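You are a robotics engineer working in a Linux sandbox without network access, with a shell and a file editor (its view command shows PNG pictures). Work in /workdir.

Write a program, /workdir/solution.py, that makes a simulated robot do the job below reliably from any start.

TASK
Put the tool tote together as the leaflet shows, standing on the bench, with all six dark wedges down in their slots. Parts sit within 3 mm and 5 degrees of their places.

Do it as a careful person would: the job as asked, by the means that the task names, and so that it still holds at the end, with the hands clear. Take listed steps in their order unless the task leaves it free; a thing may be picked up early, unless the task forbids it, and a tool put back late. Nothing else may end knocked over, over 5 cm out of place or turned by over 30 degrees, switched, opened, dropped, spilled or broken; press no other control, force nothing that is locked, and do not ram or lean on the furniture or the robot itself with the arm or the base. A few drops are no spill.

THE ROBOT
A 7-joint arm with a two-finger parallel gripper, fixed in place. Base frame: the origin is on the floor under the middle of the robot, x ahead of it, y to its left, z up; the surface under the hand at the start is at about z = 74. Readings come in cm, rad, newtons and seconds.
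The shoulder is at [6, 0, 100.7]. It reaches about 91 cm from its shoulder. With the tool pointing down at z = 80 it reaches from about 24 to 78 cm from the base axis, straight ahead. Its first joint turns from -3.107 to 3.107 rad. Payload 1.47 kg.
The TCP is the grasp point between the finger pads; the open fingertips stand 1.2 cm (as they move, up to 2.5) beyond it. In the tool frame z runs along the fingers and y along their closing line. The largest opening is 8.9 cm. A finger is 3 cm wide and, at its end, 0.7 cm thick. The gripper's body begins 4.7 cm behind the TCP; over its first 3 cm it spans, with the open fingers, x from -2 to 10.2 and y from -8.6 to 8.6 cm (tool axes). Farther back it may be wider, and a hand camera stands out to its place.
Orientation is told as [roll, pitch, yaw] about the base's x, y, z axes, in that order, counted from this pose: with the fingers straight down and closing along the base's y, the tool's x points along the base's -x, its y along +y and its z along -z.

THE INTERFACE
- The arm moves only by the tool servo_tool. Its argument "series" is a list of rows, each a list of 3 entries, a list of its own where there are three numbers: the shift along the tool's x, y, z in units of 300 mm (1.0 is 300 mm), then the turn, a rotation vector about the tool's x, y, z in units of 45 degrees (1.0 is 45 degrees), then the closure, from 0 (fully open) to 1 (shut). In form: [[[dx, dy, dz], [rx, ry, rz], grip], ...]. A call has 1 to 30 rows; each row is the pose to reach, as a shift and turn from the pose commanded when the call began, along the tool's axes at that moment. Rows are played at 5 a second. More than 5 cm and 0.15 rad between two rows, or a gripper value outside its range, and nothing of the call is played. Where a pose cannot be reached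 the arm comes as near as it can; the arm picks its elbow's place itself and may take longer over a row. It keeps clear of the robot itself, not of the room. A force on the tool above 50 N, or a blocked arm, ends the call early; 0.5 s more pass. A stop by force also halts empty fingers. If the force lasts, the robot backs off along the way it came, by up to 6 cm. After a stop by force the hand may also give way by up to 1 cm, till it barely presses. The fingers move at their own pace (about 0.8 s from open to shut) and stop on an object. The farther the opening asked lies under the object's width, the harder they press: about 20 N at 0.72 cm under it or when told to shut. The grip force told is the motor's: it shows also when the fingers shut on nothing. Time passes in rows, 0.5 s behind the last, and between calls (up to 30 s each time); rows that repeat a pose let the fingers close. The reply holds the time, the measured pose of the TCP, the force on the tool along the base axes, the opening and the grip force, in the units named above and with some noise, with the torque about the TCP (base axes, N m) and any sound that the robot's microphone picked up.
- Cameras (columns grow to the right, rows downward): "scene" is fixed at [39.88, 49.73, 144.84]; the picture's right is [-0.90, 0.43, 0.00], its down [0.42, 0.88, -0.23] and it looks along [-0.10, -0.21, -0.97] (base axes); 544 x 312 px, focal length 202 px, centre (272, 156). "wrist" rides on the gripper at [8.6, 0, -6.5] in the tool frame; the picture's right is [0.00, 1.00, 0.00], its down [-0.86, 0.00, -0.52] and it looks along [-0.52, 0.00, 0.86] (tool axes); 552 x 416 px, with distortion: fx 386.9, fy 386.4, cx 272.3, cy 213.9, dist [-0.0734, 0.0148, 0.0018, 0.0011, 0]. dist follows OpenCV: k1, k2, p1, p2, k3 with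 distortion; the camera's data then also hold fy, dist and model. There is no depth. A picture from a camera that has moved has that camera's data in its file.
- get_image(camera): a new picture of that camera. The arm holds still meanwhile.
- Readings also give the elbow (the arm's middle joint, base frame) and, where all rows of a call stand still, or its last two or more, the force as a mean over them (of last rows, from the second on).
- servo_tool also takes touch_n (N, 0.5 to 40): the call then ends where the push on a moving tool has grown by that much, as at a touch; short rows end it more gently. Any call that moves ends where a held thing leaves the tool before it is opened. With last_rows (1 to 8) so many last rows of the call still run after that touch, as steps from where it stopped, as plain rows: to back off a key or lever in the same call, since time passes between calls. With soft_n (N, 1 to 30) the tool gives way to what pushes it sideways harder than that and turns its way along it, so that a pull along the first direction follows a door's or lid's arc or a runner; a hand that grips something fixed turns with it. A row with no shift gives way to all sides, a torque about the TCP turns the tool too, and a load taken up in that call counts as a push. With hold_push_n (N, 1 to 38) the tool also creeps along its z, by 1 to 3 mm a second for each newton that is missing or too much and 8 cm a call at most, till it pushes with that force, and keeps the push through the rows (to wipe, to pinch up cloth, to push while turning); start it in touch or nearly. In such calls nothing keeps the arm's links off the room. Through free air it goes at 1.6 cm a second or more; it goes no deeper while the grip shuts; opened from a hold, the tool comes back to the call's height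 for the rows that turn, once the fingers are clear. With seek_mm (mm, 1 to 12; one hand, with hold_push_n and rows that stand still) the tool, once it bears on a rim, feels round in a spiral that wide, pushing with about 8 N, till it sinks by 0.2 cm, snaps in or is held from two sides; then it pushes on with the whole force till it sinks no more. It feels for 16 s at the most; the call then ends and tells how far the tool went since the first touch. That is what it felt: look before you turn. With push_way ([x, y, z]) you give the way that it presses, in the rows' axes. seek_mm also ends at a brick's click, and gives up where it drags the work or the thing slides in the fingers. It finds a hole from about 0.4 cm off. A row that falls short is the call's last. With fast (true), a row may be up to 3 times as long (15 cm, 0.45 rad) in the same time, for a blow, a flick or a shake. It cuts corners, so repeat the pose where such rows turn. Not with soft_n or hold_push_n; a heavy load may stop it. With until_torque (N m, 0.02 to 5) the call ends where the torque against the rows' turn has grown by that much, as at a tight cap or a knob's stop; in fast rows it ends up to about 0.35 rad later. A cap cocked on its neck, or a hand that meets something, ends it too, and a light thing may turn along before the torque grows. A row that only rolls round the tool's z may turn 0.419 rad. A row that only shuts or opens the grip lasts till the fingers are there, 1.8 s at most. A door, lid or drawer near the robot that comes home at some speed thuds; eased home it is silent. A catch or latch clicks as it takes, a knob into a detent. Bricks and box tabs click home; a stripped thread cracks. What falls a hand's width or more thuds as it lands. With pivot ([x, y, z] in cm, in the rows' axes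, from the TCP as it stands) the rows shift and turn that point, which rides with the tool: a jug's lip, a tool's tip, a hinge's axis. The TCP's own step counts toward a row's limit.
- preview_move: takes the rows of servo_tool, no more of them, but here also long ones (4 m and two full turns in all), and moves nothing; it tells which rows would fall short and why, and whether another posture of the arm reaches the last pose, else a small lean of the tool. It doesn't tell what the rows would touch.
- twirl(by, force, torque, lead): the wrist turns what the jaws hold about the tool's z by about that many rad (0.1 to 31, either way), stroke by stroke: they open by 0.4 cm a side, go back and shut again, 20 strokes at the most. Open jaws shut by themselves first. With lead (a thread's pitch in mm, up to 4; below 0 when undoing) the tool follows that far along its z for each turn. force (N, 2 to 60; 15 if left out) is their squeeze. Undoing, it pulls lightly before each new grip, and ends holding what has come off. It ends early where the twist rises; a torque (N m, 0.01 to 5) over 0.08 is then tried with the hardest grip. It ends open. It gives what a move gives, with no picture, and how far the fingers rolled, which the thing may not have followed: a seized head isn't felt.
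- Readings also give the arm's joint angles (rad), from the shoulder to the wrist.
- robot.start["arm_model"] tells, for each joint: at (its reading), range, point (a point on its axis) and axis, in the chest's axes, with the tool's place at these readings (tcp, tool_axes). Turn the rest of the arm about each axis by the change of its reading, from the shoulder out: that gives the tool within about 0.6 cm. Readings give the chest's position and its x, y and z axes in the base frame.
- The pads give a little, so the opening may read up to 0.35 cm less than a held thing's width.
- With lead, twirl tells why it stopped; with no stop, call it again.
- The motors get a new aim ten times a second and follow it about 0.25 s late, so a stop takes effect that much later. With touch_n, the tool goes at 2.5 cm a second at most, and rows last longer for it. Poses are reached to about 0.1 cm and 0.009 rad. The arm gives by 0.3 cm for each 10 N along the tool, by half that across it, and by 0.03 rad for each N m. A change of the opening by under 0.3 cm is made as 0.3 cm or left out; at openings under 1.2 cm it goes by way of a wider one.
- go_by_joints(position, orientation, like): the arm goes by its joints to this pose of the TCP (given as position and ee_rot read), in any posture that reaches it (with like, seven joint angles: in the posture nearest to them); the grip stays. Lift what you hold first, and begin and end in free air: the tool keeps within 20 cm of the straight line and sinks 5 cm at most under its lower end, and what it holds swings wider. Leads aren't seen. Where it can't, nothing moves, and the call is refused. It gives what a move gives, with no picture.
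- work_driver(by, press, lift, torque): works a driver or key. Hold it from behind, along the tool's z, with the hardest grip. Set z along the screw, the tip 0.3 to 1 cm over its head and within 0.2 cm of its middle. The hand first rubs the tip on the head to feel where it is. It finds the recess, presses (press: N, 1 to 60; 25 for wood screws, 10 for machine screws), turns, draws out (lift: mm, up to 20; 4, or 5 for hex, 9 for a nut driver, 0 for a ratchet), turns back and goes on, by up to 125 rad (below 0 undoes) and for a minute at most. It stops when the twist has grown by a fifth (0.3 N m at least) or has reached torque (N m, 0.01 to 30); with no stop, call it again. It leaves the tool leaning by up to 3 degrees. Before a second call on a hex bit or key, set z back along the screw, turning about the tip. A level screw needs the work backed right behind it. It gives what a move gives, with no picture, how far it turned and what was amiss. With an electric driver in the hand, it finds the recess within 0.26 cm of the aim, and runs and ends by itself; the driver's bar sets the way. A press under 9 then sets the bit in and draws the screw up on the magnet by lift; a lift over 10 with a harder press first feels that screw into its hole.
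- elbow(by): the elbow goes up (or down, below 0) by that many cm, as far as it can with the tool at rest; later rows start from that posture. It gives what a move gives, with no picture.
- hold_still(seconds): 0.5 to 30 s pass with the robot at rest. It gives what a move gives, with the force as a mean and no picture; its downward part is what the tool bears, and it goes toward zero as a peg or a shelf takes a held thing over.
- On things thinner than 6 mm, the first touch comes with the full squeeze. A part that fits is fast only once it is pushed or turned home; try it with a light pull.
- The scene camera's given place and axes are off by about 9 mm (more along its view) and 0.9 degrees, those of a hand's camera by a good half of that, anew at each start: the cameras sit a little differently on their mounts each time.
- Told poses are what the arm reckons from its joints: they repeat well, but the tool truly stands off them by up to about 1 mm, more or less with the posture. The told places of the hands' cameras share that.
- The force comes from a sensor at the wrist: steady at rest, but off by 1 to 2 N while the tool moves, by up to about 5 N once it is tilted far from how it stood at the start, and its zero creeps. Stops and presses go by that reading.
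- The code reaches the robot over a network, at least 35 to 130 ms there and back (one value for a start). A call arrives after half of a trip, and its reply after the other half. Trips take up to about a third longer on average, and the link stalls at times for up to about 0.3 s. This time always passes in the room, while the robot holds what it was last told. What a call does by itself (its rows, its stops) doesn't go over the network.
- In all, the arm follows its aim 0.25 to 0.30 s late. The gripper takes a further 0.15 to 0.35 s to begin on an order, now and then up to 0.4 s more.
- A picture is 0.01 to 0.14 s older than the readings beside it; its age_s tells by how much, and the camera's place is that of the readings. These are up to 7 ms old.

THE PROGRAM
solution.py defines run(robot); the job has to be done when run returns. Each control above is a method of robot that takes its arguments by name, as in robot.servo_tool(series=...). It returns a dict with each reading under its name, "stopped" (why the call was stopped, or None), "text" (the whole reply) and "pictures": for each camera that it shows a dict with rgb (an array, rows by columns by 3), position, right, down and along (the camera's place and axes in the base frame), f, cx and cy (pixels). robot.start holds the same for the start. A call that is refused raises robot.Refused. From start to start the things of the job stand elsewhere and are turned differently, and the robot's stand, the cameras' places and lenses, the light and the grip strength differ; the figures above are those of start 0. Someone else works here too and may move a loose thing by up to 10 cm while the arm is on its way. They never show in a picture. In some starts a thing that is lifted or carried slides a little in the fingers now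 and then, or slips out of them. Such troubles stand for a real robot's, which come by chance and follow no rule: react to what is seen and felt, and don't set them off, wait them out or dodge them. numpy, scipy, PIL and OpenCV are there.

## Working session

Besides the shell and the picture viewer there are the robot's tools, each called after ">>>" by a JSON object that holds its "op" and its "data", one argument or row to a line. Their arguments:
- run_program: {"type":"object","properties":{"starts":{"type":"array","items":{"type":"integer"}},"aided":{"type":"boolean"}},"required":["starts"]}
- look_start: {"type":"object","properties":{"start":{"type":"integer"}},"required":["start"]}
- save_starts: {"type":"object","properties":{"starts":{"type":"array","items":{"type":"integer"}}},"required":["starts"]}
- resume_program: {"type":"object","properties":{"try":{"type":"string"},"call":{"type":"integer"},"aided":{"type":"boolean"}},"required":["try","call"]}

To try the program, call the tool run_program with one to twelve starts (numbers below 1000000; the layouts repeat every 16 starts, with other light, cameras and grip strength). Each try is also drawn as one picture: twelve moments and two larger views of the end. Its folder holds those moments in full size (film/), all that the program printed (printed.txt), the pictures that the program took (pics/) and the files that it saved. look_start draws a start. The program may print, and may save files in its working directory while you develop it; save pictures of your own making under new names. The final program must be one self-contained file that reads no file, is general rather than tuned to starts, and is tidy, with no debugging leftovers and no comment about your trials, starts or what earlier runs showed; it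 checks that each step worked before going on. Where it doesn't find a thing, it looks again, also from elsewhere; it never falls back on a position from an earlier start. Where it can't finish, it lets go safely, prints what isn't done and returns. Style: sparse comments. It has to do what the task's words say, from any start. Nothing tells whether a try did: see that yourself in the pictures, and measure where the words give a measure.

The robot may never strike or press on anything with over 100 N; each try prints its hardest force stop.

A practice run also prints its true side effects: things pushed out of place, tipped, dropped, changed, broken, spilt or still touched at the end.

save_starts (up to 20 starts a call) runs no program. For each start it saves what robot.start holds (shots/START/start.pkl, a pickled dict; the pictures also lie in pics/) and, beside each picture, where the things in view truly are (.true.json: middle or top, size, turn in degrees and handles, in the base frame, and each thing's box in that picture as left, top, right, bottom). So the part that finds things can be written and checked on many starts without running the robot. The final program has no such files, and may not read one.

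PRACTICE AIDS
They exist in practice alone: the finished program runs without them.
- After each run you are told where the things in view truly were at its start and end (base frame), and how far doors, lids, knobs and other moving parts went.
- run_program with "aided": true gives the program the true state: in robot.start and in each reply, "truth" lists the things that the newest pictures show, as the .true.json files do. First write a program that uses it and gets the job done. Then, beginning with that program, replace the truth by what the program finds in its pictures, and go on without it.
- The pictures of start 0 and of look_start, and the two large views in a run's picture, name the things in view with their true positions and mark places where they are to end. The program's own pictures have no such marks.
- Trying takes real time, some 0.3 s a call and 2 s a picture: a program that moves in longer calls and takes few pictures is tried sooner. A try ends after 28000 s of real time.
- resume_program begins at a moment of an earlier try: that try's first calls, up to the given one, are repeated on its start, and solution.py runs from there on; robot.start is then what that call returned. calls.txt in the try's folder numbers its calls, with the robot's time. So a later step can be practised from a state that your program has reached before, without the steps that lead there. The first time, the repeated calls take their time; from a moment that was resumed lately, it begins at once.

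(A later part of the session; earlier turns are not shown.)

```bash
cd /workdir; kill 10223; cat src/20_vision.py; cat tmp/dev.py; cat tmp/ck.py; cat tmp/lg.sh
```

```text
# ---------------------------------------------------------------- vision

CAMERA = pose(Rotation.from_matrix([[0, -0.8558, -0.5172], [1, 0, 0], [0, -0.5172, 0.8558]]).as_matrix(),
              (8.63, 0, -6.41))
# Mean and spread of log(R/G), log(G/B) and log(G), counted from the bench's colour.
TONES = {
    'bench': [((0, 0, 0), (.02, .022, .2)), ((.02, .03, -.55), (.025, .035, .3))],
    'grey': [((-.035, -.12, -.2), (.04, .05, .8))],
    'paper': [((-.045, -.1, .33), (.025, .035, .15))],
    'beech': [((.14, .165, .09), (.02, .027, .16)), ((.17, .21, -.55), (.045, .06, .35))],
    'cherry': [((.28, .22, -.2), (.035, .04, .22)), ((.35, .31, -.7), (.06, .08, .45))],
    'pine': [((.02, .063, .27), (.02, .02, .14)), ((.075, .145, -.35), (.035, .05, .27)),
             ((.14, .19, -.45), (.04, .04, .2))],
    'walnut': [((.2, .06, -.87), (.03, .03, .18)), ((.22, .14, -1.2), (.06, .07, .33))],
    'deal': [((.07, .175, .2), (.025, .027, .14)), ((.16, .32, -.55), (.05, .09, .35))],
}
WIDE = (20, 16, 12, 9, 7, 5, 4, 3, 2, 2)
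ON_BENCH = np.array([3, 3, 0.02, 0.0005, 0.0005, 0.5])


def tip_reach(opening):
    return np.interp(opening, [0, 1.2, 2.7, 4.5, 6.7, 8.9], [2.45, 2.42, 2.36, 2.2, 1.8, 1.2])


def finger_blocks(opening, margin=0.0):
    y, tip, m = opening / 2, tip_reach(opening), margin
    return np.array(mirrored([box(-1.5 - m, 1.5 + m, y - m / 3, y + 0.75 + m, tip - 1.9, tip + m),
                              box(-1.5 - m, 1.5 + m, y - m / 3, y + 1.35 + m, -4.7, tip - 1.8 + m)], Y))


def sample(image, uv):
    flat = np.asarray(uv, np.float32).reshape(-1, 2)
    pad = -len(flat) % 512
    grid = np.r_[flat, np.zeros((pad, 2), np.float32)].reshape(-1, 512, 2)
    out = cv2.remap(image, grid, None, cv2.INTER_LINEAR, borderMode=cv2.BORDER_REPLICATE)
    return out.reshape(-1, *image.shape[2:])[:len(flat)].reshape(*uv.shape[:-1], *image.shape[2:])


def tone_shares(colour, burnt):
    """How well each pixel suits each tone. Where a channel is burnt out, its colour is only a lower bound."""
    like = dict.fromkeys(TONES, 0)
    for tone, modes in TONES.items():
        for mean, spread in modes:
            off = (colour - np.float32(mean)) / np.float32(spread)
            off[burnt & (off < 0)] = 0
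            like[tone] += (1 + np.einsum('ijk,ijk->ij', off, off) / 4) ** -4 / np.float32(np.prod(spread) ** 0.5)
    ground = like['bench'] + like['grey']
    rivals = 0.15 * (sum(like.values()) - ground)
    return {tone: l / (l + 0.01 + rivals + (ground - l if tone in ('bench', 'grey') else ground - 0.15 * l))
            for tone, l in like.items()}


class Camera:
    """What is learnt about a camera: how it sits on its mount and how it shows the bench."""

    def __init__(self):
        self.offset, self.bench = np.eye(4), None


class View:
    def __init__(self, picture, camera, opening=None):
        self.camera, self.opening = camera, opening
        axes = np.c_[picture['right'], picture['down'], picture['along']]
        self.told = pose(Rotation.from_matrix(axes).as_matrix(), picture['position'])
        self.tool = self.told @ inv(CAMERA)
        self.focal = np.array([picture['f'], picture.get('fy', picture['f'])])
        self.centre = np.array([picture['cx'], picture['cy']]) - 0.5
        self.dist = picture.get('dist', np.zeros(5))
        rgb = np.asarray(picture['rgb'], np.float32)
        self.size = np.array(rgb.shape[1::-1])
        self.image = cv2.GaussianBlur(rgb, (0, 0), 0.6)
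        log = np.log(cv2.GaussianBlur(rgb, (0, 0), 1.0) + 4)
        self.colour = np.dstack([log[..., 0] - log[..., 1], log[..., 1] - log[..., 2], log[..., 1]])
        self.shares = None

    @property
    def T(self):
        return self.told @ self.camera.offset

    def tone(self, name):
        if self.shares is None:
            colour = self.colour - self.camera.bench
            plain = (np.abs(colour) < [0.025, 0.03, 0.7]).all(2)
            if plain.mean() > 0.1:
                colour[..., 2] -= np.clip(np.percentile(colour[plain, 2], 60), -0.3, 0.3)
            self.shares = tone_shares(colour, self.image[..., [0, 1, 1]] > 250)
            self.shares['paper'] = cv2.morphologyEx(  # the drawings on it count as paper
                self.shares['paper'], cv2.MORPH_CLOSE, cv2.getStructuringElement(cv2.MORPH_CROSS, (91, 91)))
        return self.shares[name]

    def project(self, points):
        c = carry(inv(self.T), points)
        depth = np.maximum(c[..., 2], 1)
        x, y = c[..., 0] / depth, c[..., 1] / depth
        k1, k2, p1, p2, k3 = self.dist
        r2 = np.minimum(x * x + y * y, 2)
        gain = 1 + r2 * (k1 + r2 * (k2 + r2 * k3))
        uv = np.stack([x * gain + 2 * p1 * x * y + p2 * (r2 + 2 * x * x),
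                       y * gain + p1 * (r2 + 2 * y * y) + 2 * p2 * x * y], -1) * self.focal + self.centre
        return uv, (c[..., 2] > 3) & (uv > 4).all(-1) & (uv < self.size - 5).all(-1)

    def outline(self, blocks):
        mask = np.zeros(self.size[::-1], np.uint8)
        for block in blocks:
            if carry(inv(self.T), block)[:, 2].max() > 3:
                cv2.fillConvexPoly(mask, cv2.convexHull(self.project(block)[0].round().astype(np.int32)), 1)
        return mask

    def fingers(self):
        return [] if self.opening is None else carry(self.tool, finger_blocks(self.opening, 0.15))

    def visible(self, thing, others):
        """Indices of the edge points that this picture can show."""
        shape, T, eye = thing.shape, thing.T, self.T[:3, 3]
        index = np.nonzero(norm(carry(T, shape.edges) - eye) < shape.range)[0]
        index = index[self.project(carry(T, shape.edges[index]))[1]]
        lifted = shape.edges + 0.05 * shape.outward
        if len(index):
            index = index[~hidden(shape.normals, shape.offsets, lifted[index], carry(inv(T), eye))]
        if len(index) and self.opening is not None:
            index = index[~hidden(*planes(self.fingers()), carry(T, lifted[index]), eye)]
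        ray = carry(T, shape.middle) - eye
        for other in others:
            k = np.clip((other.middle - eye) @ ray / (ray @ ray), 0, 1)
            near = norm(eye + k * ray - other.middle) < other.shape.radius + k * shape.radius + 1
            if len(index) and near and other is not thing:
                back = inv(other.T)
                index = index[~hidden(other.shape.normals, other.shape.offsets,
                                      carry(back @ T, lifted[index]), carry(back, eye))]
        return index

    def match(self, shape, T, index, span):
        """Seeks each edge point across its edge: offset (px), weight, slope (px per cm), support, rim."""
        points, along, outward = carry(T, shape.edges[index]), *(
            v[index] @ T[:3, :3].T for v in (shape.along, shape.outward))
        rays = points - self.T[:3, 3]
        across = unit(np.cross(rays, along))
        across *= np.where((across * outward).sum(1) < 0, -1, 1)[:, None]
        rim = np.abs((unit(np.cross(across, along)) * outward).sum(1)) < shape.sharpness[index]
        uv, framed = self.project(points)
        tangent = unit(self.project(points + 0.02 * along)[0] - uv)
        normal = tangent[:, ::-1] * [1, -1]
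        gain = ((self.project(points + 0.02 * across)[0] - uv) * normal).sum(1) / 0.02
        normal *= np.sign(gain)[:, None]
        steps = np.arange(-span - 2.5, span + 2.6, 0.5)
        spots = uv[:, None] + normal[:, None] * steps[:, None]
        profile = sum(sample(self.image, spots + k * tangent[:, None]) for k in (-1.5, 0, 1.5)) / 3
        slope = norm(profile[:, 5:-3] - profile[:, 3:-5]) / np.sqrt(profile[:, 4:-4].mean(2) / 120 + 0.1)
        tone = sample(self.tone(shape.tone), spots)
        inner, outer, steps = tone[:, :-8], tone[:, 8:], steps[4:-4]
        fitting = np.where(rim[:, None], (0.15 + 0.85 * inner) * (1 - 0.6 * outer),
                           0.15 + 0.85 * np.minimum(inner, outer))
        if span > 6:  # from afar only the outline can be told from other edges
            fitting = rim[:, None] * np.clip(1.6 * inner, 0, 1) * np.clip(1 - 1.6 * outer, 0, 1)
        merit = slope / (slope + 15) * fitting * np.exp(-0.5 * (steps / (0.6 * span)) ** 2)
        merit = merit[:, 1:-1] * ((slope[:, 1:-1] > slope[:, :-2]) & (slope[:, 1:-1] >= slope[:, 2:]))
        i, j = np.arange(len(index)), merit.argmax(1) + 1
        a, b, c = slope[i, j - 1], slope[i, j], slope[i, j + 1]
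        found = framed & (merit.max(1) > 0)
        offset = np.where(found, steps[j] + 0.25 * (a - c) / np.minimum(a - 2 * b + c, -1e-6), span)
        weight = found * np.clip(b / 20, 0, 1) ** 2 * np.clip(fitting[i, j] * 2.5, 0, 1)
        support = found * np.clip((b - 3) / 7, 0, 1) * np.exp(-0.5 * (offset / np.maximum(0.9, 0.037 * np.abs(gain))) ** 2)
        support *= np.clip(0.2 + 2 * inner[i, j], 0, 1)
        shaded = outward[:, 2] < -0.4  # lower edges merge with the shadow
        weight *= np.where(shaded, 0.3, 1) / (1 + (offset / ((0.7 if span > 6 else 0.3) * span)) ** 2) ** 2
        return offset, weight, across * np.abs(gain)[:, None], support, rim & ~shaded


class Fit:
    """Draws the edges of things that move as one onto those in some pictures.

    spread holds what is known beforehand: three shifts and three turns, about the axes of the pose `about`.
    """

    def __init__(self, things, views, others, spread=ON_BENCH, about=None, spans=(6, 5, 4, 3, 2, 2), move=np.eye(4)):
        about = shift(things[0].T[:3, 3]) if about is None else about
        others = [other for other in others if other not in things]
        back, stiffness = inv(about), np.diag(np.asarray(spread, float) ** -2)
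        for step, span in enumerate(spans):
            if step in (0, len(spans) - 2):
                group = [Thing(thing.shape, move @ thing.T) for thing in things]
                seen = [(view, thing, view.visible(moved, others + group))
                        for view in views for thing, moved in zip(things, group)]
            so_far = back @ move @ about
            H, g = stiffness.copy(), -stiffness @ np.r_[so_far[:3, 3], rotvec(so_far)]
            support, rims = [np.zeros(0)], [np.zeros(0, bool)]
            for view, thing, index in seen:
                if len(index) > 3:
                    offset, weight, slope, good, rim = view.match(thing.shape, move @ thing.T, index, span)
                    slope = slope @ about[:3, :3]
                    J = np.c_[slope, np.cross(carry(back @ move @ thing.T, thing.shape.edges[index]), slope)]
                    H += J.T @ (J * weight[:, None])
                    g += J.T @ (weight * offset)
                    support.append(good)
                    rims.append(rim)
            change = np.linalg.solve(H, g)
            move = rigid(about @ shift(change[:3]) @ spin(change[3:]) @ back @ move)
        support, rims = np.concatenate(support), np.concatenate(rims)
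        self.move, self.T = move, rigid(move @ things[0].T)
        self.count, self.total = rims.sum(), support.sum()
        self.score = support[rims].sum() / (self.count + 3)
        self.merit = self.total * self.score


def bench_colour(colours):
    """The commonest warm colour among these."""
    colours = colours[(colours[:, 0] > -0.05) & (colours[:, 1] > 0.02)]
    colours = colours[::max(1, len(colours) // 1500)] / [0.015, 0.02, 0.25]
    near = norm(colours[:, None] - colours) < 1.5
    return np.float32(np.median(colours[near[near.sum(1).argmax()]], 0) * [0.015, 0.02, 0.25])


def calibrate(camera, things, views, spans):
    """Fits the camera's offset together with the things' places. Returns how far the bench's height moved."""
    rise = 0.0
    for span in spans:
        n = 7 + 3 * len(things)
        H, g = np.diag(np.r_[[4.0] * 3, [1e4] * 3, 4.0, np.ones(n - 7)]), np.zeros(n)
        for view, (k, thing) in itertools.product(views, enumerate(things)):
            index = view.visible(thing, things)
            if len(index) < 10:
                continue
            offset, weight, slope, _, _ = view.match(thing.shape, thing.T, index, span)
            points = carry(thing.T, thing.shape.edges[index])
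            local = slope @ view.T[:3, :3]
            J = np.zeros((len(index), n))
            J[:, :7] = np.c_[-local, -np.cross(carry(inv(view.T), points), local), slope[:, 2]]
            J[:, 7 + 3 * k:10 + 3 * k] = np.c_[slope[:, :2], np.cross(points - thing.T[:3, 3], slope)[:, 2]]
            H += J.T @ (J * weight[:, None])
            g += J.T @ (weight * offset)
        change = np.linalg.solve(H, g)
        camera.offset = camera.offset @ shift(change[:3]) @ spin(change[3:6])
        for thing, (x, y, turn) in zip(things, change[7:].reshape(-1, 3)):
            thing.T = shift(x, y, change[6]) @ spin_about(thing.T[:3, 3], turn * Z) @ thing.T
        rise += change[6]
    return rise


def floor_grid(low, high, cell):
    return np.stack(np.meshgrid(*(np.arange(a, b, cell) for a, b in zip(low, high))), -1)


def at_height(grid, z):
    return np.concatenate([grid, np.full((*grid.shape[:-1], 1), z)], -1)


def same_both_ways(shape, T):
    return any(abs(rotvec(T @ twin @ inv(T))[2]) > 3 for twin in shape.twins)


def template_peaks(shape, rest, evidence, grid, allowed, count):
    """Allowed places on the grid where slices of the resting shape agree with evidence(height)."""
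    cell = grid[0, 1, 0] - grid[0, 0, 0]
    hull = carry(rest, shape.hull)
    top, reach = hull[:, 2].max(), norm(hull[:, :2]).max()
    half = int((reach + 1.5) / cell) + 1
    patch = floor_grid([-half * cell] * 2, [(half + 0.5) * cell] * 2, cell / 2)[:4 * half + 1, :4 * half + 1]
    layers = []
    for z in [top - 0.1, 0.55 * top, 0.2 * top][:3 if top > 2 else 1]:
        solid = shape.inside(carry(inv(rest), at_height(patch, z))).astype(np.float32)
        ring = cv2.dilate(solid, np.ones((2 * int(2 / cell) + 1,) * 2)) - cv2.dilate(solid, np.ones((3, 3)))
        kernel = solid / solid.sum() - (0.3 if layers else 0.7) * ring / ring.sum()
        layers.append((kernel * (0.5 if layers else 1), evidence(z)))
    halves = same_both_ways(shape, rest) or top > 5
    turns = np.arange(0, np.pi if halves else 2 * np.pi, min(0.26, 1.0 / reach))
    best, best_turn = np.full(grid.shape[:2], -9, np.float32), np.zeros(grid.shape[:2])
    for turn in turns:
        warp = cv2.getRotationMatrix2D((2 * half, 2 * half), -np.degrees(turn), 1)
        score = 0
        for kernel, layer in layers:
            turned = cv2.blur(cv2.warpAffine(kernel, warp, kernel.shape), (3, 3))[::2, ::2] * 4
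            score = score + cv2.filter2D(layer, -1, turned, borderType=cv2.BORDER_CONSTANT)
        best_turn[score > best] = turn
        best = np.maximum(best, score)
    best *= allowed * 2 / (len(layers) + 1)
    peaks = []
    for _ in range(count):
        cell_index = np.unravel_index(best.argmax(), best.shape)
        peaks.append((best[cell_index], shift(*grid[cell_index], 0) @ spin(best_turn[cell_index] * Z) @ rest))
        best[norm(grid - grid[cell_index]) < max(1.5, 0.4 * reach)] = -9
< truncated lines 282-310 >
...es."""
    if same_both_ways(shape, fit.T):
        return fit
    spans = (3, 2, 2) if fit.score > 0.7 else WIDE
    other_way = Fit([Thing(shape, turned_round(shape, fit.T))], views, others, spans=spans)
    return max(fit, other_way, key=lambda f: f.total)


def overlap(shape, T, other):
    return other.shape.inside(carry(inv(other.T) @ T, shape.skin)).mean()


def tumbled_poses(shape, views, others, spot, radius, count=5):
    """Poses at any height and any way up in which the shape fills a space that has its colour in the pictures."""
    cell, reach, dice = 0.25 if shape is WEDGE else 0.4, radius + shape.radius, np.random.default_rng(0)
    grid = floor_grid(spot[:2] - reach, spot[:2] + reach, cell)
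    evidence = evidence_for(shape, views, others, grid, spot[2])
    space = np.pad(np.array([evidence((k + 0.5) * cell).T for k in range(int(22 / cell))]).transpose(1, 2, 0) ** 3, 1)
    origin = np.r_[grid[0, 0] - cell, spot[2] - cell / 2]
    cells = np.argwhere(space > 0.1)
    for other in others:
        near = cells[norm(origin + cells * cell - other.middle) < other.shape.radius]
        space[tuple(near[other.shape.inside(carry(inv(other.T), origin + near * cell))].T)] = 0
    cells = np.argwhere(space >= 0.5 * space.max())
    points = 0.95 * (dice.permutation(shape.skin)[:60] - shape.middle)

    def filled(middles, turns):
        index = ((middles[:, None] + points @ turns.transpose(0, 2, 1) - origin) / cell).round().astype(int)
        return space[tuple(np.clip(index, 0, np.array(space.shape) - 1).T)].mean(0)

    middles, turns = origin + dice.choice(cells, 20000) * cell, Rotation.random(20000, dice).as_matrix()
    scores = filled(middles, turns)
    for step in np.geomspace(1.2, 0.1, 80):
        keep = np.argsort(-scores)[:400]
        middles, turns, scores = middles[keep], turns[keep], scores[keep]
        sways = dice.normal(0, step, (400, 3)) / np.maximum(1, norm(np.cross(points[:, None], np.eye(3))).max(0))
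        moved = middles + dice.normal(0, step / 2, (400, 3)), turns @ Rotation.from_rotvec(sways).as_matrix()
        better = filled(*moved) > scores
        middles[better], turns[better] = moved[0][better], moved[1][better]
        scores = filled(middles, turns)
    found = []
    for k in np.argsort(-scores):
        T = pose(turns[k], middles[k]) @ shift(-shape.middle)
        if len(found) < count and all(norm(carry(T @ twin, shape.hull) - carry(other, shape.hull)).max() > 1
                                      for other in found for twin in shape.twins):
            found.append(T)
    return found


def search(shape, views, others, spot, radius, rests):
    """Fits of the shape where it may rest within radius of a spot and at its height, best first."""
    reach = radius + shape.radius + 2
    grid = floor_grid(spot[:2] - reach, spot[:2] + reach, 0.3 if shape is WEDGE else 0.4)
    evidence = functools.lru_cache(None)(evidence_for(shape, views, others, grid, spot[2]))
    allowed, fits = norm(grid - spot[:2]) < radius, []
    count = 12 if len(rests) == 1 else 3
    peaks = [peak for rest in rests for peak in template_peaks(shape, rest, evidence, grid, allowed, count)]
    for merit, T in sorted(peaks, key=lambda peak: -peak[0]):
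        if merit > 0.12:
            fit = best_facing(shape, Fit([Thing(shape, shift(spot[2] * Z) @ T)], views, others, spans=WIDE), views, others)
            if fit.count > 20 and all(overlap(shape, fit.T, other) < 0.1 for other in others):
                fits.append(fit)
                if fit.score > 0.8 and len(rests) == 1:
                    break
    return sorted(fits, key=lambda f: -f.score)


def leaflet_pose(views, frame):
    """The leaflet's pose behind the frame, where its face covers the paper in the pictures best, or None."""
    x, up = np.array(list(itertools.product((0, 3, 8, 14, 18, 20.3, 21.7, 24), (-3, -0.7, 0.7, 3, 7, 12, 18)))).T
    points = np.concatenate(mirrored([np.c_[x, -9.75 + 0.5 * up, np.maximum(0, 0.866 * up)]], X))
    inside = np.tile((x < 21) & (up > 0), 2)
    T, size = frame @ shift(28, 0, 0) @ spin(-QUARTER * Z), np.array([24, 14, 0.5])
    for counts in (25, 17, 11), (7, 7, 7), (7, 7, 7):
        steps = itertools.product(*(np.linspace(-most, most, n) for most, n in zip(size, counts)))
        poses = np.array([T @ shift(u, v, 0) @ spin(turn * Z) for u, v, turn in steps])
        paper = seen = 0
        for view in views:
            uv, framed = view.project(points @ poses[:, :3, :3].transpose(0, 2, 1) + poses[:, None, :3, 3])
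            framed = framed * (1 - sample(view.outline(view.fingers()), uv))
            paper, seen = paper + framed * sample(view.tone('paper'), uv), seen + framed
        share = (paper + 0.1) / (seen + 0.3)
        scores = share[:, inside].mean(1) - share[:, ~inside].mean(1)
        T, size = poses[scores.argmax()], 3 * size / (np.array(counts) - 1)
    return Fit([Thing(LEAFLET, T)], views, [], spans=WIDE).T if scores.max() > 0.35 else None


# ======== dev wrapper
import pickle, os, time, traceback
RESUME = None
STOP_AFTER = None
MAX_TROUBLE = 2
#DEVCONF
class _R:
    def __init__(s, robot): s.robot, s.start, s.n, s.Refused = robot, robot.start, 0, robot.Refused
    def __getattr__(s, name):
        f = getattr(s.robot, name)
        def g(**k):
            s.n += 1
            o = f(**k)
            if name != 'get_image' and (o['stopped'] or 'out of reach' in o['text'] or 'sound' in o['text'].lower()):
                _log('  !', name, o['stopped'], [l for l in o['text'].split('\n') if 'reach' in l or 'ound' in l])
            return o
        return g
_LOG = []
_S = {'job': None, 'pic': 0, 'r': None}
def _log(*a):
    with open('log.txt', 'a') as f: f.write('%4d %s\n' % (_S['r'].n, ' '.join(str(x) for x in a).replace('np.float64', '')))
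def _r(v, n=2): return np.round(v, n).tolist()
SH = {s.name: s for s in (BOTTOM, END, SIDE, DIVIDER, HANDLE, WEDGE, STAND, LEAFLET)}
class _P(pickle.Pickler):
    def persistent_id(s, o): return o.name if isinstance(o, Shape) else 'robot' if isinstance(o, _R) else None
class _U(pickle.Unpickler):
    def persistent_load(s, i): return _S['r'] if i == 'robot' else SH[i]
    def find_class(s, m, n): return globals()[n] if n in ('Job', 'Arm', 'Thing', 'Seat', 'Camera', 'View', 'Plan', 'Chart') else super().find_class(m, n)
def _state(o): return {k: v for k, v in o.__dict__.items()}
def _save(name):
    j = _S['job']; d = _state(j); a = _state(j.arm); a['reply'] = {k: v for k, v in a['reply'].items() if k != 'pictures'}
    a['camera'] = _state(a['camera']); d['arm'] = a; d['skyline'] = None
    objs = j.things + [s for st in j.steps for s in st]
    class P(_P):
        def persistent_id(s, o):
            if isinstance(o, (Thing, Seat)): return 'obj%d' % objs.index(o)
            return _P.persistent_id(s, o)
    P(open(name, 'wb')).dump((d, [_state(o) for o in objs]))
def _load(name, n_things=16):
    objs = {}
    class U(_U):
        def persistent_load(s, i):
            if i.startswith('obj'): return objs.setdefault(int(i[3:]), object.__new__(Thing))
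            return _U.persistent_load(s, i)
    d, states = U(open(name, 'rb')).load()
    for k, st in enumerate(states):
        o = objs.setdefault(k, object.__new__(Thing)); o.__dict__.update(st)
        if 'gates' in st: o.__class__ = Seat
    j = object.__new__(Job); a = object.__new__(Arm); a.__dict__.update(d['arm']); c = Camera(); c.__dict__.update(a.camera); a.camera = c
    j.__dict__.update(d); j.arm = a
    if not hasattr(j, 'square'):
        j.set_outline(np.c_[j.outline[:, :2], j.outline[:, 0] * 0 + 74], j.facing(j.bottom.T)[:, 0])
    j.skyline = j.relief(j.things, 7)
    if not hasattr(j, 'taken_hold'): j.taken_hold = j.hold
    for s, new in zip(sum(j.steps, []), sum(leaflet_steps(), [])):
        for k in 'short', 'rise', 'stance', 'misses': setattr(s, k, getattr(new, k))
    return j
def _overlay(j, v):
    im = cv2.resize(v.image[..., ::-1].astype(np.uint8), None, fx=2, fy=2, interpolation=cv2.INTER_CUBIC)
    for t in j.things:
        for p in (v.project(carry(t.T, t.shape.edges[v.visible(t, j.things)]))[0] * 2 + .5).round().astype(int):
            im[p[1]:p[1] + 2, p[0]:p[0] + 2] = (0, 0, 255) if t.lost else (255, 0, 255) if t is j.held else (255, 255, 0) if t in j.tote() else (0, 255, 0)
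    return im
def _wrap(cls, name, before=None, after=None):
    old = getattr(cls, name)
    def f(self, *a, **k):
        if before: before(self, *a, **k)
        o = old(self, *a, **k)
        if after: after(self, o, *a, **k)
        return o
    setattr(cls, name, f)
def _after_look(j, v, **k):
    n = _S['r'].n
    cv2.imwrite('L%04d.jpg' % n, _overlay(j, v), [1, 85]); _save('K%04d.pkl' % n)
    msg = ''
    if j.held:
        f = Fit([j.held], [v], j.things, IN_HAND / 100, v.tool, (2, 2)); h = j.hold @ _S.get('hold0', np.eye(4))
        msg = 'held %.2f/%d d%s r%s' % (f.score, f.count, _r(h[:3, 3]), _r(rotvec(h), 3))
        s = _S.get('seat')
        if s:
            left = j.depth_left(s, j.held.T); w = j.place_of(s, left); leads = [-14 * s.way + 0.8 * Z] if s.shape is HANDLE else s.leads
            msg += ' left %.2f miss %s rot %s' % (left, _r((carry(j.held.T, leads) - carry(w, leads)) @ j.bottom.T[:3, :3] * 10, 1), _r(rotvec(j.held.T @ inv(w)) @ j.bottom.T[:3, :3], 3))
    s = j.steps[4][0]
    for t in j.loose(HANDLE):
        if t is not j.held and len(j.tote()) > 10 and j.engaged(s, t.T): msg += ' bar left %.2f' % j.depth_left(s, t.T)
    f = Fit(j.tote(), [v], j.things, IN_PLAY / 100, None, (2, 2))
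    _log('look', msg, 'tote %.2f/%d' % (f.score, f.count), _r(j.bottom.T[:3, 3]), [_r(rotvec(t.T @ inv(j.bottom.T @ t.seat.T)) @ j.bottom.T[:3, 1], 3) for t in j.tote() if t.shape is END and len(j.tote()) > 10] or '', [t.shape.name for t in j.things if t.lost] or '')
def _before_next(j):
    seats = j.open_seats()
    _S['seat'] = None; _save('S%04d.pkl' % _S['r'].n)
    done = sum(bool(s.thing) for st in j.steps for s in st)
    _log('== next', seats[0].shape.name, 'done', done, 'clock', j.arm.reply.get('clock'), 'cpu', round(time.process_time()))
    if STOP_AFTER is not None and done >= STOP_AFTER: raise SystemExit
def _before_take(j, p):
    _S['hold0'] = p.G
    _log('take', p.thing.shape.name, _r(p.thing.middle, 1), 'G', _r(p.G[:3, 3]), 'tilt', _r(tilts(p.thing.T @ p.twin @ p.grip)), 'w', p.width, 'goal', _r(p.goal if np.ndim(p.goal) == 0 else p.goal[:3, 3], 1))
_wrap(Lookout, 'look', None, _after_look)
_wrap(Job, 'do_next', _before_next)
def _before_free(j):
    if _S.get('troubles', 0) > MAX_TROUBLE: raise SystemExit
_wrap(Job, 'free_hand', _before_free)
_wrap(Job, 'take', _before_take, lambda j, o, p: _log('  opening', j.arm.opening))
_wrap(Job, 'insert', lambda j, s, u: _S.update(seat=s))
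_wrap(Job, 'align', lambda j, s, g: _log('align', g, s.misses))
_wrap(Job, 'creep', lambda j, *a: _S.update(n0=_S['r'].n, F=[]), lambda j, o, *a: _log('  creep', o, 'steps', _S['r'].n - _S['n0'] - 1, 'of', _r(a[1]), 'F', [_r(-f @ a[0], 1) for f, g in _S['F']]))
_wrap(Arm, 'follow', None, lambda a, o, *x, **k: _S.setdefault('F', []).append((a.felt, np.array(a.reply['ft_force']))))
_wrap(Job, 'check', None, lambda j, o, s, t, *a: _log('check', bool(s.thing), t.lost, _r((inv(j.bottom.T @ s.T) @ t.T)[:3, 3]), _r(rotvec(inv(j.bottom.T @ s.T) @ t.T), 3)))
_wrap(Job, 'push', lambda j, s, b: _log('push', _r(j.depth_left(s, b.T))))
_wrap(Job, 'withdraw', lambda j, *a: _log('withdraw'))
_wrap(Lookout, 'candidates', None, lambda j, o, *a: _log('  cand', [(_r(f.score), int(f.count), _r(carry(f.T, a[0].middle), 1), _r(f.T[2, :3], 1)) for f in sorted(o, key=lambda f: -f.score)[:3]], 'cpu', round(time.process_time())))
_wrap(Job, 'find_tote_from_above', None, lambda j, o: _log('from above', not j.bottom.lost, _r(j.bottom.T[:3, 3])))
_wrap(Job, 'drag', lambda j, t: _log('drag', t.shape.name, _r(t.middle, 1)))
_wrap(Job, 'pass_ledge', lambda j, s: _log('pass_ledge'))
_wrap(Bench, 'low_way', None, lambda j, o, *a: _S.update(low=o))
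_wrap(Bench, 'route', lambda j, *a: _S.update(low='-'), lambda j, o, *a: j.held and _log('  route', 'short' if _S['low'] == '-' else 'NONE' if _S['low'] is None else 'low' if (o[0] + o[1])[0] is _S['low'][0] else 'OLD', len(o[0]), len(o[1]), 'top', _r(max(carry(T @ j.hold, j.held.shape.hull)[:, 2].min() for T in o[0] + o[1]) - j.level, 1)))
_wrap(Job, 'press', lambda j, *a: _log('press'))
_wrap(Job, 'set_down', lambda j, *a: _log('set_down'))
_wrap(Job, 'feed', lambda j, s, l: _log('feed', _r(l)))
_wrap(Arm, 'force', None, lambda a, o: _S.get('seat') and _S['seat'].shape is HANDLE and _log('  force', _r(o @ _S['job'].bottom.T[:3, :3]), _r(np.array(a.reply['wrist_torque']) @ _S['job'].bottom.T[:3, :3])))
_wrap(Job, 'advance', lambda j, s, l: _log('advance', _r(l)))
_wrap(Job, 'inspect', lambda j: _log('inspect'), lambda j, o: _log('  inspected', len(j.tote())))
_wrap(Lookout, 'find_again', lambda j, t, g: _log('find', t.shape.name, _r(t.middle, 1)), lambda j, o, t, g: _log('  found', _r(t.middle, 1), 'up', _r(t.T[2, :3])))
_wrap(Lookout, 'survey', None, lambda j, o: _log('survey', len(j.things), 'level', _r(j.level), 'cam', _r(j.arm.camera.offset[:3, 3])))
_oi = Trouble.__init__
Trouble.__init__ = lambda s, m: (_log('TROUBLE', m), _oi(s, m), _S.update(troubles=_S.get('troubles', 0) + (3 if 'not to be seen' in m else 1)))[1]
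_run = run
def run(robot):
    r = _S['r'] = _R(robot)
    try:
        if RESUME:
            r.n = int(RESUME[-8:-4]); j = _S['job'] = _load(RESUME); j.assemble(); j.stand_clear()
        else:
            _wrap(Job, '__init__', None, lambda j, o, rb: _S.update(job=j)); _run(r)
    except SystemExit: pass
    except Exception: _log(traceback.format_exc()); print(traceback.format_exc()[-400:])
    j = _S['job']; print('seated', sum(bool(s.thing) for st in j.steps for s in st), 'cpu', round(time.process_time()))
# load checkpoints and pictures of a run
import sys,glob,json,os
src=open('/workdir/solution.py').read(); exec(src)
from PIL import Image
class _Fake: n=0
_S['r']=_Fake(); _log=lambda *a:print(*a)
def rundir(k): return glob.glob('/workdir/runs/%s*'%k)[0]
def job(k,n):
    d=rundir(k); f='%s/K%04d.pkl'%(d,n)
    return _load(f if os.path.exists(f) else '%s/S%04d.pkl'%(d,n))
def picfiles(k):
    d=rundir(k); calls=[l.split() for l in open(d+'/calls.txt')]
    ns=[int(c[0]) for c in calls if 'get_image' in c]; fs=sorted(glob.glob(d+'/pics/*.png'),key=lambda f:int(os.path.basename(f).split('_')[0]))
    return dict(zip(ns[::-1],fs[::-1]))
def view(k,n,j,opening=None):
    f=picfiles(k)[n]; p=json.load(open(f[:-4]+'.json')); p['rgb']=np.asarray(Image.open(f).convert('RGB'))
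    return View(p,j.arm.camera,j.arm.opening if opening is None else opening)
#!/bin/bash
# lg.sh run lo hi [width]
sed 's/stopped in row/row/; s/the force on the tool changed by as much as was asked.*/touch/; s/the commanded pose.*//; s/servo_tool //' /workdir/runs/$1*/log.txt | awk -v lo=$2 -v hi=$3 '$1>=lo && $1<=hi' | cut -c1-${4:-175}
```

```bash
cd /workdir; bash tmp/lg.sh 026_start233 540 620 170 | head -120
```

```text
 541 look held 0.78/136 d[-0.08, 0.01, 0.07] r[0.0, -0.004, 0.001] left 26.35 miss [[-0.0, 1.9, 66.2]] rot [-0.003, -0.003, 0.007] tote 0.81/202 [52.72, -9.29, 73.86] [0.
 541   route short 0 7 top 19.2
 543 look held 0.70/136 d[-0.07, 0.01, 0.07] r[0.0, -0.004, 0.001] left 26.34 miss [[0.0, 0.6, 4.8]] rot [-0.003, -0.002, 0.006] tote 0.94/179 [52.73, -9.26, 73.88] [0.0,
 543 align 25.4 0
 545 look held 0.74/107 d[-0.08, 0.01, 0.07] r[0.0, -0.003, 0.001] left 25.73 miss [[-0.0, 0.5, 0.3]] rot [-0.002, 0.004, 0.0] tote 0.85/294 [52.7, -9.27, 73.91] [0.0, -0
 547 look held 0.75/105 d[-0.08, 0.01, 0.07] r[0.0, -0.002, 0.001] left 25.64 miss [[0.0, -0.6, 0.1]] rot [-0.003, 0.0, 0.003] tote 0.87/311 [52.71, -9.26, 73.91] [0.0, 0
 549 look held 0.76/105 d[-0.08, 0.01, 0.07] r[0.0, -0.002, 0.001] left 25.64 miss [[0.0, -0.0, -0.4]] rot [0.004, -0.0, 0.002] tote 0.89/311 [52.7, -9.26, 73.9] [0.0, -0
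 550   force [-0.01, 0.3, -0.58] [-0.04, 0.08, -0.02]
 556   creep True steps 6 of 0.64 F [-0.0, 0.0, 0.0, 0.2, 0.3, 0.3, 0.0]
 557 look held 0.69/93 d[-0.08, 0.01, 0.07] r[0.0, -0.002, 0.001] left 25.00 miss [[-0.0, 0.2, -0.5]] rot [0.004, 0.001, 0.002] tote 0.81/377 [52.71, -9.27, 73.9] [0.0, 0
 557 feed 20.76
 558   force [0.05, 0.31, -0.64] [-0.06, 0.09, -0.01]
 560   force [0.09, 0.7, -0.72] [-0.04, 0.09, -0.02]
 561 look held 0.81/89 d[-0.06, 0.01, 0.05] r[-0.0, -0.002, 0.0] left 22.15 miss [[0.1, -0.2, -1.0]] rot [-0.003, -0.031, -0.003] tote 0.76/381 [52.72, -9.12, 73.94] [-0.
 563   force [0.21, 0.71, -2.3] [-0.03, 0.04, -0.02]
 564 look held 0.86/112 d[-0.06, 0.0, 0.05] r[-0.0, -0.001, 0.001] left 20.82 miss [[0.1, -0.5, -1.0]] rot [-0.002, -0.029, 0.006] tote 0.77/394 [52.7, -9.15, 73.92] [-0.
 567 look  bar left 20.73 tote 0.75/303 [52.8, -9.37, 73.84] [0.021, 0.022] 
 567 check False False [20.95, 0.15, -1.08] [-0.005, 0.101, 0.011]
 567 == next handle bar done 10 clock 1131.9 cpu 164
 567 take handle bar [46.7, 10.8, 87.0] G [9.0, 0.0, 2.25] tilt 0.1 w 2.4 goal 4.6
 571 look  bar left 21.00 tote 0.73/54 [52.8, -9.37, 73.86] [-0.0, -0.0] 
 574 look held 0.70/93 d[-0.1, 0.03, -0.17] r[0.0, -0.003, -0.0] tote 0.14/8 [52.8, -9.37, 73.86] [-0.0, -0.0] 
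 574   opening 2.4
 574 feed 4.7
 575   force [0.03, 0.27, 0.31] [-0.04, 0.07, -0.0]
 577   force [0.15, 0.41, -0.99] [-0.04, -0.07, -0.01]
 578 look held 0.64/92 d[-0.09, 0.03, -0.19] r[0.001, -0.004, -0.0] left 17.93 miss [[0.1, -0.5, -1.3]] rot [-0.002, -0.029, 0.005] tote 0.00/0 [52.8, -9.37, 73.86] [-0.0
 580   force [0.08, 0.27, -1.03] [-0.03, -0.04, -0.01]
 581 look held 0.65/92 d[-0.09, 0.03, -0.18] r[0.001, -0.003, -0.001] left 14.93 miss [[0.1, -0.6, -2.5]] rot [-0.001, -0.029, 0.005] tote 0.80/30 [52.8, -9.37, 73.86] [0
 583   force [0.12, 0.4, -1.91] [-0.05, -0.14, -0.03]
 584 look held 0.63/92 d[-0.09, 0.03, -0.19] r[0.001, -0.003, -0.0] left 11.91 miss [[0.1, -0.4, -3.6]] rot [-0.002, -0.031, 0.0] tote 0.92/59 [52.82, -9.35, 73.86] [-0.0
 586   force [0.37, 0.27, -1.0] [-0.04, -0.02, -0.01]
 587 look held 0.60/92 d[-0.09, 0.03, -0.19] r[0.0, -0.003, 0.0] left 8.89 miss [[0.1, -0.7, -4.6]] rot [-0.002, -0.029, 0.006] tote 0.80/120 [52.74, -9.32, 73.88] [-0.0,
 589   force [0.25, -0.01, -2.81] [-0.03, -0.1, -0.01]
 590 look held 0.77/92 d[-0.08, 0.03, -0.19] r[0.001, -0.002, -0.001] left 6.16 miss [[0.1, -0.6, -6.2]] rot [-0.001, -0.031, 0.004] tote 0.80/178 [52.71, -9.24, 73.92] [
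 591   ! row 7: touch
 592   force [0.01, 0.31, -3.36] [-0.06, -0.09, -0.02]
 593   force [0.03, 0.41, -3.52] [-0.04, -0.08, -0.02]
 594 look held 0.73/88 d[-0.08, 0.03, -0.19] r[0.001, -0.001, -0.0] left 4.75 miss [[0.1, -2.1, -6.8]] rot [-0.001, -0.031, 0.01] tote 0.78/206 [52.61, -9.3, 73.93] [-0.0
 597 look  bar left 4.90 tote 0.76/287 [52.67, -9.26, 73.87] [-0.022, -0.022] 
 597 check False False [4.66, 0.03, -0.22] [-0.003, -0.051, 0.005]
 597 == next handle bar done 10 clock 1190.5 cpu 174
 597 take handle bar [51.3, -4.8, 87.9] G [-7.5, 0.0, 2.25] tilt 0.05 w 2.4 goal 3.0
 601 look  bar left 4.65 tote 0.77/465 [52.64, -9.29, 73.86] [-0.0, 0.0] 
 604 look held 0.76/99 d[0.06, -0.01, 0.12] r[0.0, -0.007, 0.002] tote 0.83/386 [52.64, -9.29, 73.85] [-0.0, -0.0] 
 604   opening 2.4
 604 feed 4.7
 605   force [0.19, 0.52, 0.13] [-0.02, 0.09, 0.02]
 605 align 4.0 0
 607 look held 0.81/107 d[0.03, -0.01, 0.17] r[0.0, -0.012, 0.001] left 4.31 miss [[0.0, -0.1, -0.6]] rot [-0.001, -0.009, -0.0] tote 0.83/475 [52.65, -9.3, 73.88] [-0.0,
 609 look held 0.81/107 d[0.05, -0.01, 0.16] r[0.0, -0.012, 0.002] left 4.27 miss [[0.0, -0.0, 0.1]] rot [-0.002, -0.001, 0.0] tote 0.85/473 [52.66, -9.3, 73.9] [-0.0, -0
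 610   force [0.72, -0.44, 0.47] [-0.02, -0.05, -0.11]
 617   creep True steps 7 of 0.67 F [0.7, 0.1, 0.2, 0.7, 0.3, 0.3, 0.2, 0.7]
 618 look held 0.76/96 d[0.06, -0.01, 0.15] r[0.0, -0.01, 0.002] left 3.59 miss [[0.0, 0.1, 0.6]] rot [-0.002, 0.005, -0.001] tote 0.82/486 [52.65, -9.32, 73.9] [-0.0, -0
 619   force [1.19, -0.73, 0.5] [-0.04, 0.04, -0.1]
```

```bash
cd /workdir; bash tmp/lg.sh 026_start233 619 660 200 | head -50; echo; bash tmp/lg.sh 026_start226 695 760 200 | head -60
```

```text
 619   force [1.19, -0.73, 0.5] [-0.04, 0.04, -0.1]
 625   creep True steps 6 of 0.59 F [1.2, 1.0, 1.2, 1.5, 1.7, 2.2, 2.2]
 628 look  bar left 2.87 tote 0.73/522 [52.65, -9.29, 73.86] [-0.0, 0.001] 
 628 check False False [3.58, 0.04, -0.0] [-0.0, 0.0, 0.002]
 628 == next handle bar done 10 clock 1244.8 cpu 183
 628 push 3.54
 633 look  bar left 3.84 tote 0.71/157 [52.6, -9.38, 73.88] [0.0, 0.0] 
 633 check False False [3.79, 0.04, 0.0] [-0.0, -0.0, 0.002]
 634   ! row 9: touch
 636 look  bar left 3.16 tote 0.70/138 [52.67, -9.56, 73.86] [-0.0, -0.0] 
 636 check False False [3.1, 0.03, -0.0] [0.0, 0.0, 0.002]
 637   ! row 6: touch
 639 look  bar left 3.45 tote 0.69/193 [52.65, -9.6, 73.86] [-0.022, -0.022] 
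 639 check False False [3.07, 0.03, -0.0] [-0.0, -0.0, 0.002]
 640   ! row 6: touch
 642 look  bar left 3.43 tote 0.69/193 [52.68, -9.65, 73.85] [-0.022, -0.022] 
 642 check False False [3.08, 0.03, -0.0] [-0.0, -0.0, 0.002]
 643   ! row 5: touch
 645 look  bar left 3.44 tote 0.71/194 [52.69, -9.65, 73.85] [-0.022, -0.022] 
 645 check False False [3.08, 0.03, -0.0] [-0.0, -0.0, 0.002]
 646   ! row 6: touch
 648 look  bar left 3.43 tote 0.68/195 [52.7, -9.68, 73.85] [-0.022, -0.022] 
 648 check False False [3.07, 0.03, -0.0] [-0.0, 0.0, 0.002]
 649   ! row 6: touch
 651 look  bar left 3.42 tote 0.68/191 [52.74, -9.81, 73.85] [-0.022, -0.022] 
 651 check False False [3.07, 0.03, -0.0] [0.0, 0.0, 0.001]
 652   ! row 6: touch
 654 look  bar left 3.44 tote 0.70/193 [52.73, -9.8, 73.85] [-0.022, -0.022] 
 654 check False False [3.07, 0.03, -0.0] [0.0, 0.0, 0.001]
 655   ! row 6: touch
 657 look  bar left 3.47 tote 0.69/191 [52.75, -9.87, 73.85] [-0.022, -0.022] 
 657 check False False [3.11, 0.03, -0.0] [-0.0, 0.0, 0.001]
 658   ! row 6: touch
 660 look  bar left 3.44 tote 0.71/191 [52.79, -9.86, 73.84] [-0.022, -0.022] 
 660 check False True [3.07, 0.03, -0.0] [-0.0, 0.0, 0.001]

 695   force [0.47, -0.32, -0.43] [0.04, 0.1, 0.02]
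 696 look held 0.52/88 d[-0.04, -0.01, 0.09] r[-0.0, -0.015, -0.0] left 4.66 miss [[-0.1, 1.2, -6.9]] rot [-0.003, 0.032, 0.005] tote 0.81/223 [46.03, 48.17, 73.95] [-0.0, 0.0] 
 699 look  bar left 4.69 tote 0.84/242 [46.04, 48.14, 73.95] [0.0, 0.0] 
 699 check False False [-5.51, 0.08, -0.3] [0.006, 0.056, 0.008]
 699 == next handle bar done 10 clock 1364.2 cpu 183
 699 take handle bar [50.1, 44.5, 87.8] G [7.5, 0.0, 2.25] tilt 0.06 w 2.4 goal 3.0
 703 look  bar left 5.44 tote 0.89/342 [46.04, 48.16, 73.96] [-0.0, 0.0] 
 706 look held 0.46/118 d[0.04, -0.01, -0.12] r[-0.0, 0.008, -0.001] tote 0.92/327 [46.01, 48.14, 73.94] [-0.0, 0.0] 
 706   opening 2.39
 706 feed 4.7
 707   force [0.5, -0.29, 0.02] [0.08, 0.06, -0.0]
 709   force [0.32, -0.24, 0.36] [0.06, 0.21, 0.02]
 710 look held 0.46/102 d[-0.01, -0.01, -0.13] r[-0.0, 0.009, 0.0] left 4.78 miss [[-0.1, 0.8, -6.9]] rot [-0.004, 0.036, 0.004] tote 0.90/293 [46.01, 48.14, 73.93] [-0.0, 0.0] 
 710 align 4.0 0
 712 look held 0.48/88 d[-0.0, -0.0, -0.13] r[-0.0, 0.008, 0.0] left 4.31 miss [[-0.0, 0.5, -1.8]] rot [-0.004, 0.006, 0.004] tote 0.93/404 [46.0, 48.16, 73.94] [0.0, 0.0] 
 714 look held 0.47/88 d[-0.0, -0.0, -0.13] r[-0.0, 0.008, 0.0] left 4.26 miss [[-0.0, 0.2, -0.4]] rot [0.001, -0.002, 0.003] tote 0.93/439 [46.03, 48.12, 73.98] [0.0, 0.0] 
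 716 look held 0.46/90 d[0.0, -0.0, -0.13] r[-0.0, 0.008, 0.0] left 4.29 miss [[-0.0, 0.4, 0.2]] rot [0.0, -0.005, 0.002] tote 0.93/440 [45.99, 48.14, 73.95] [-0.0, 0.0] 
 717   force [0.49, -0.26, -0.74] [0.06, -0.02, 0.01]
 724   creep True steps 7 of 0.69 F [-0.5, -0.6, -0.6, -0.6, -0.5, -0.4, -0.5, -0.5]
 725 look held 0.58/76 d[0.0, -0.0, -0.13] r[-0.0, 0.008, 0.0] left 3.58 miss [[-0.0, -0.1, -0.1]] rot [0.0, -0.004, 0.001] tote 0.89/515 [46.01, 48.12, 73.94] [0.0, 0.0] 
 726   force [0.53, -0.03, -0.48] [0.05, 0.02, -0.02]
 732   creep True steps 6 of 0.58 F [-0.5, -0.3, -0.4, -0.3, -0.4, -0.3, -0.2]
 735 look  bar left 3.69 tote 0.82/578 [46.04, 48.15, 73.94] [0.0, 0.0] 
 735 check False False [-3.99, 0.01, 0.0] [0.0, 0.0, 0.004]
 735 == next handle bar done 10 clock 1423.9 cpu 194
 735 take handle bar [49.1, 45.5, 88.1] G [7.5, 0.0, 1.75] tilt 0.0 w 2.4 goal 3.0
 737 look  bar left 3.80 tote 0.92/436 [46.01, 48.14, 73.95] [-0.0, 0.0] 
 737 TROUBLE things have moved
 737 == next handle bar done 10 clock 1426.9 cpu 195
 737 push 3.8
 741 look  bar left 4.34 tote 0.71/141 [46.0, 48.13, 73.92] [0.0, 0.0] 
 741 check False False [-5.47, 0.02, 0.0] [0.0, 0.0, 0.002]
 742   ! row 4: touch
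 744 look  bar left 4.22 tote 0.70/131 [45.99, 48.15, 73.93] [-0.022, -0.022] 
 744 check False False [-4.43, 0.33, 0.27] [0.027, -0.073, 0.008]
 745   ! row 3: touch
 747 look  bar left 4.27 tote 0.68/124 [45.97, 48.15, 73.92] [-0.021, -0.021] 
 747 check False False [-4.56, 0.33, 0.23] [0.026, -0.07, 0.009]
 748   ! row 15: touch
 750 look  bar left 3.67 tote 0.66/216 [45.99, 48.12, 73.93] [0.022, 0.021] 
 750 check False False [-3.21, 0.02, -0.0] [-0.0, 0.0, 0.003]
 751   ! row 6: touch
 753 look  bar left 3.72 tote 0.59/213 [45.89, 48.18, 73.91] [0.045, 0.045] 
 753 check False True [-2.84, 0.03, -0.01] [-0.0, 0.0, 0.002]
 754 == next handle bar done 10 clock 1462.9 cpu 207
 754 find handle bar [48.0, 46.3, 88.1]
```

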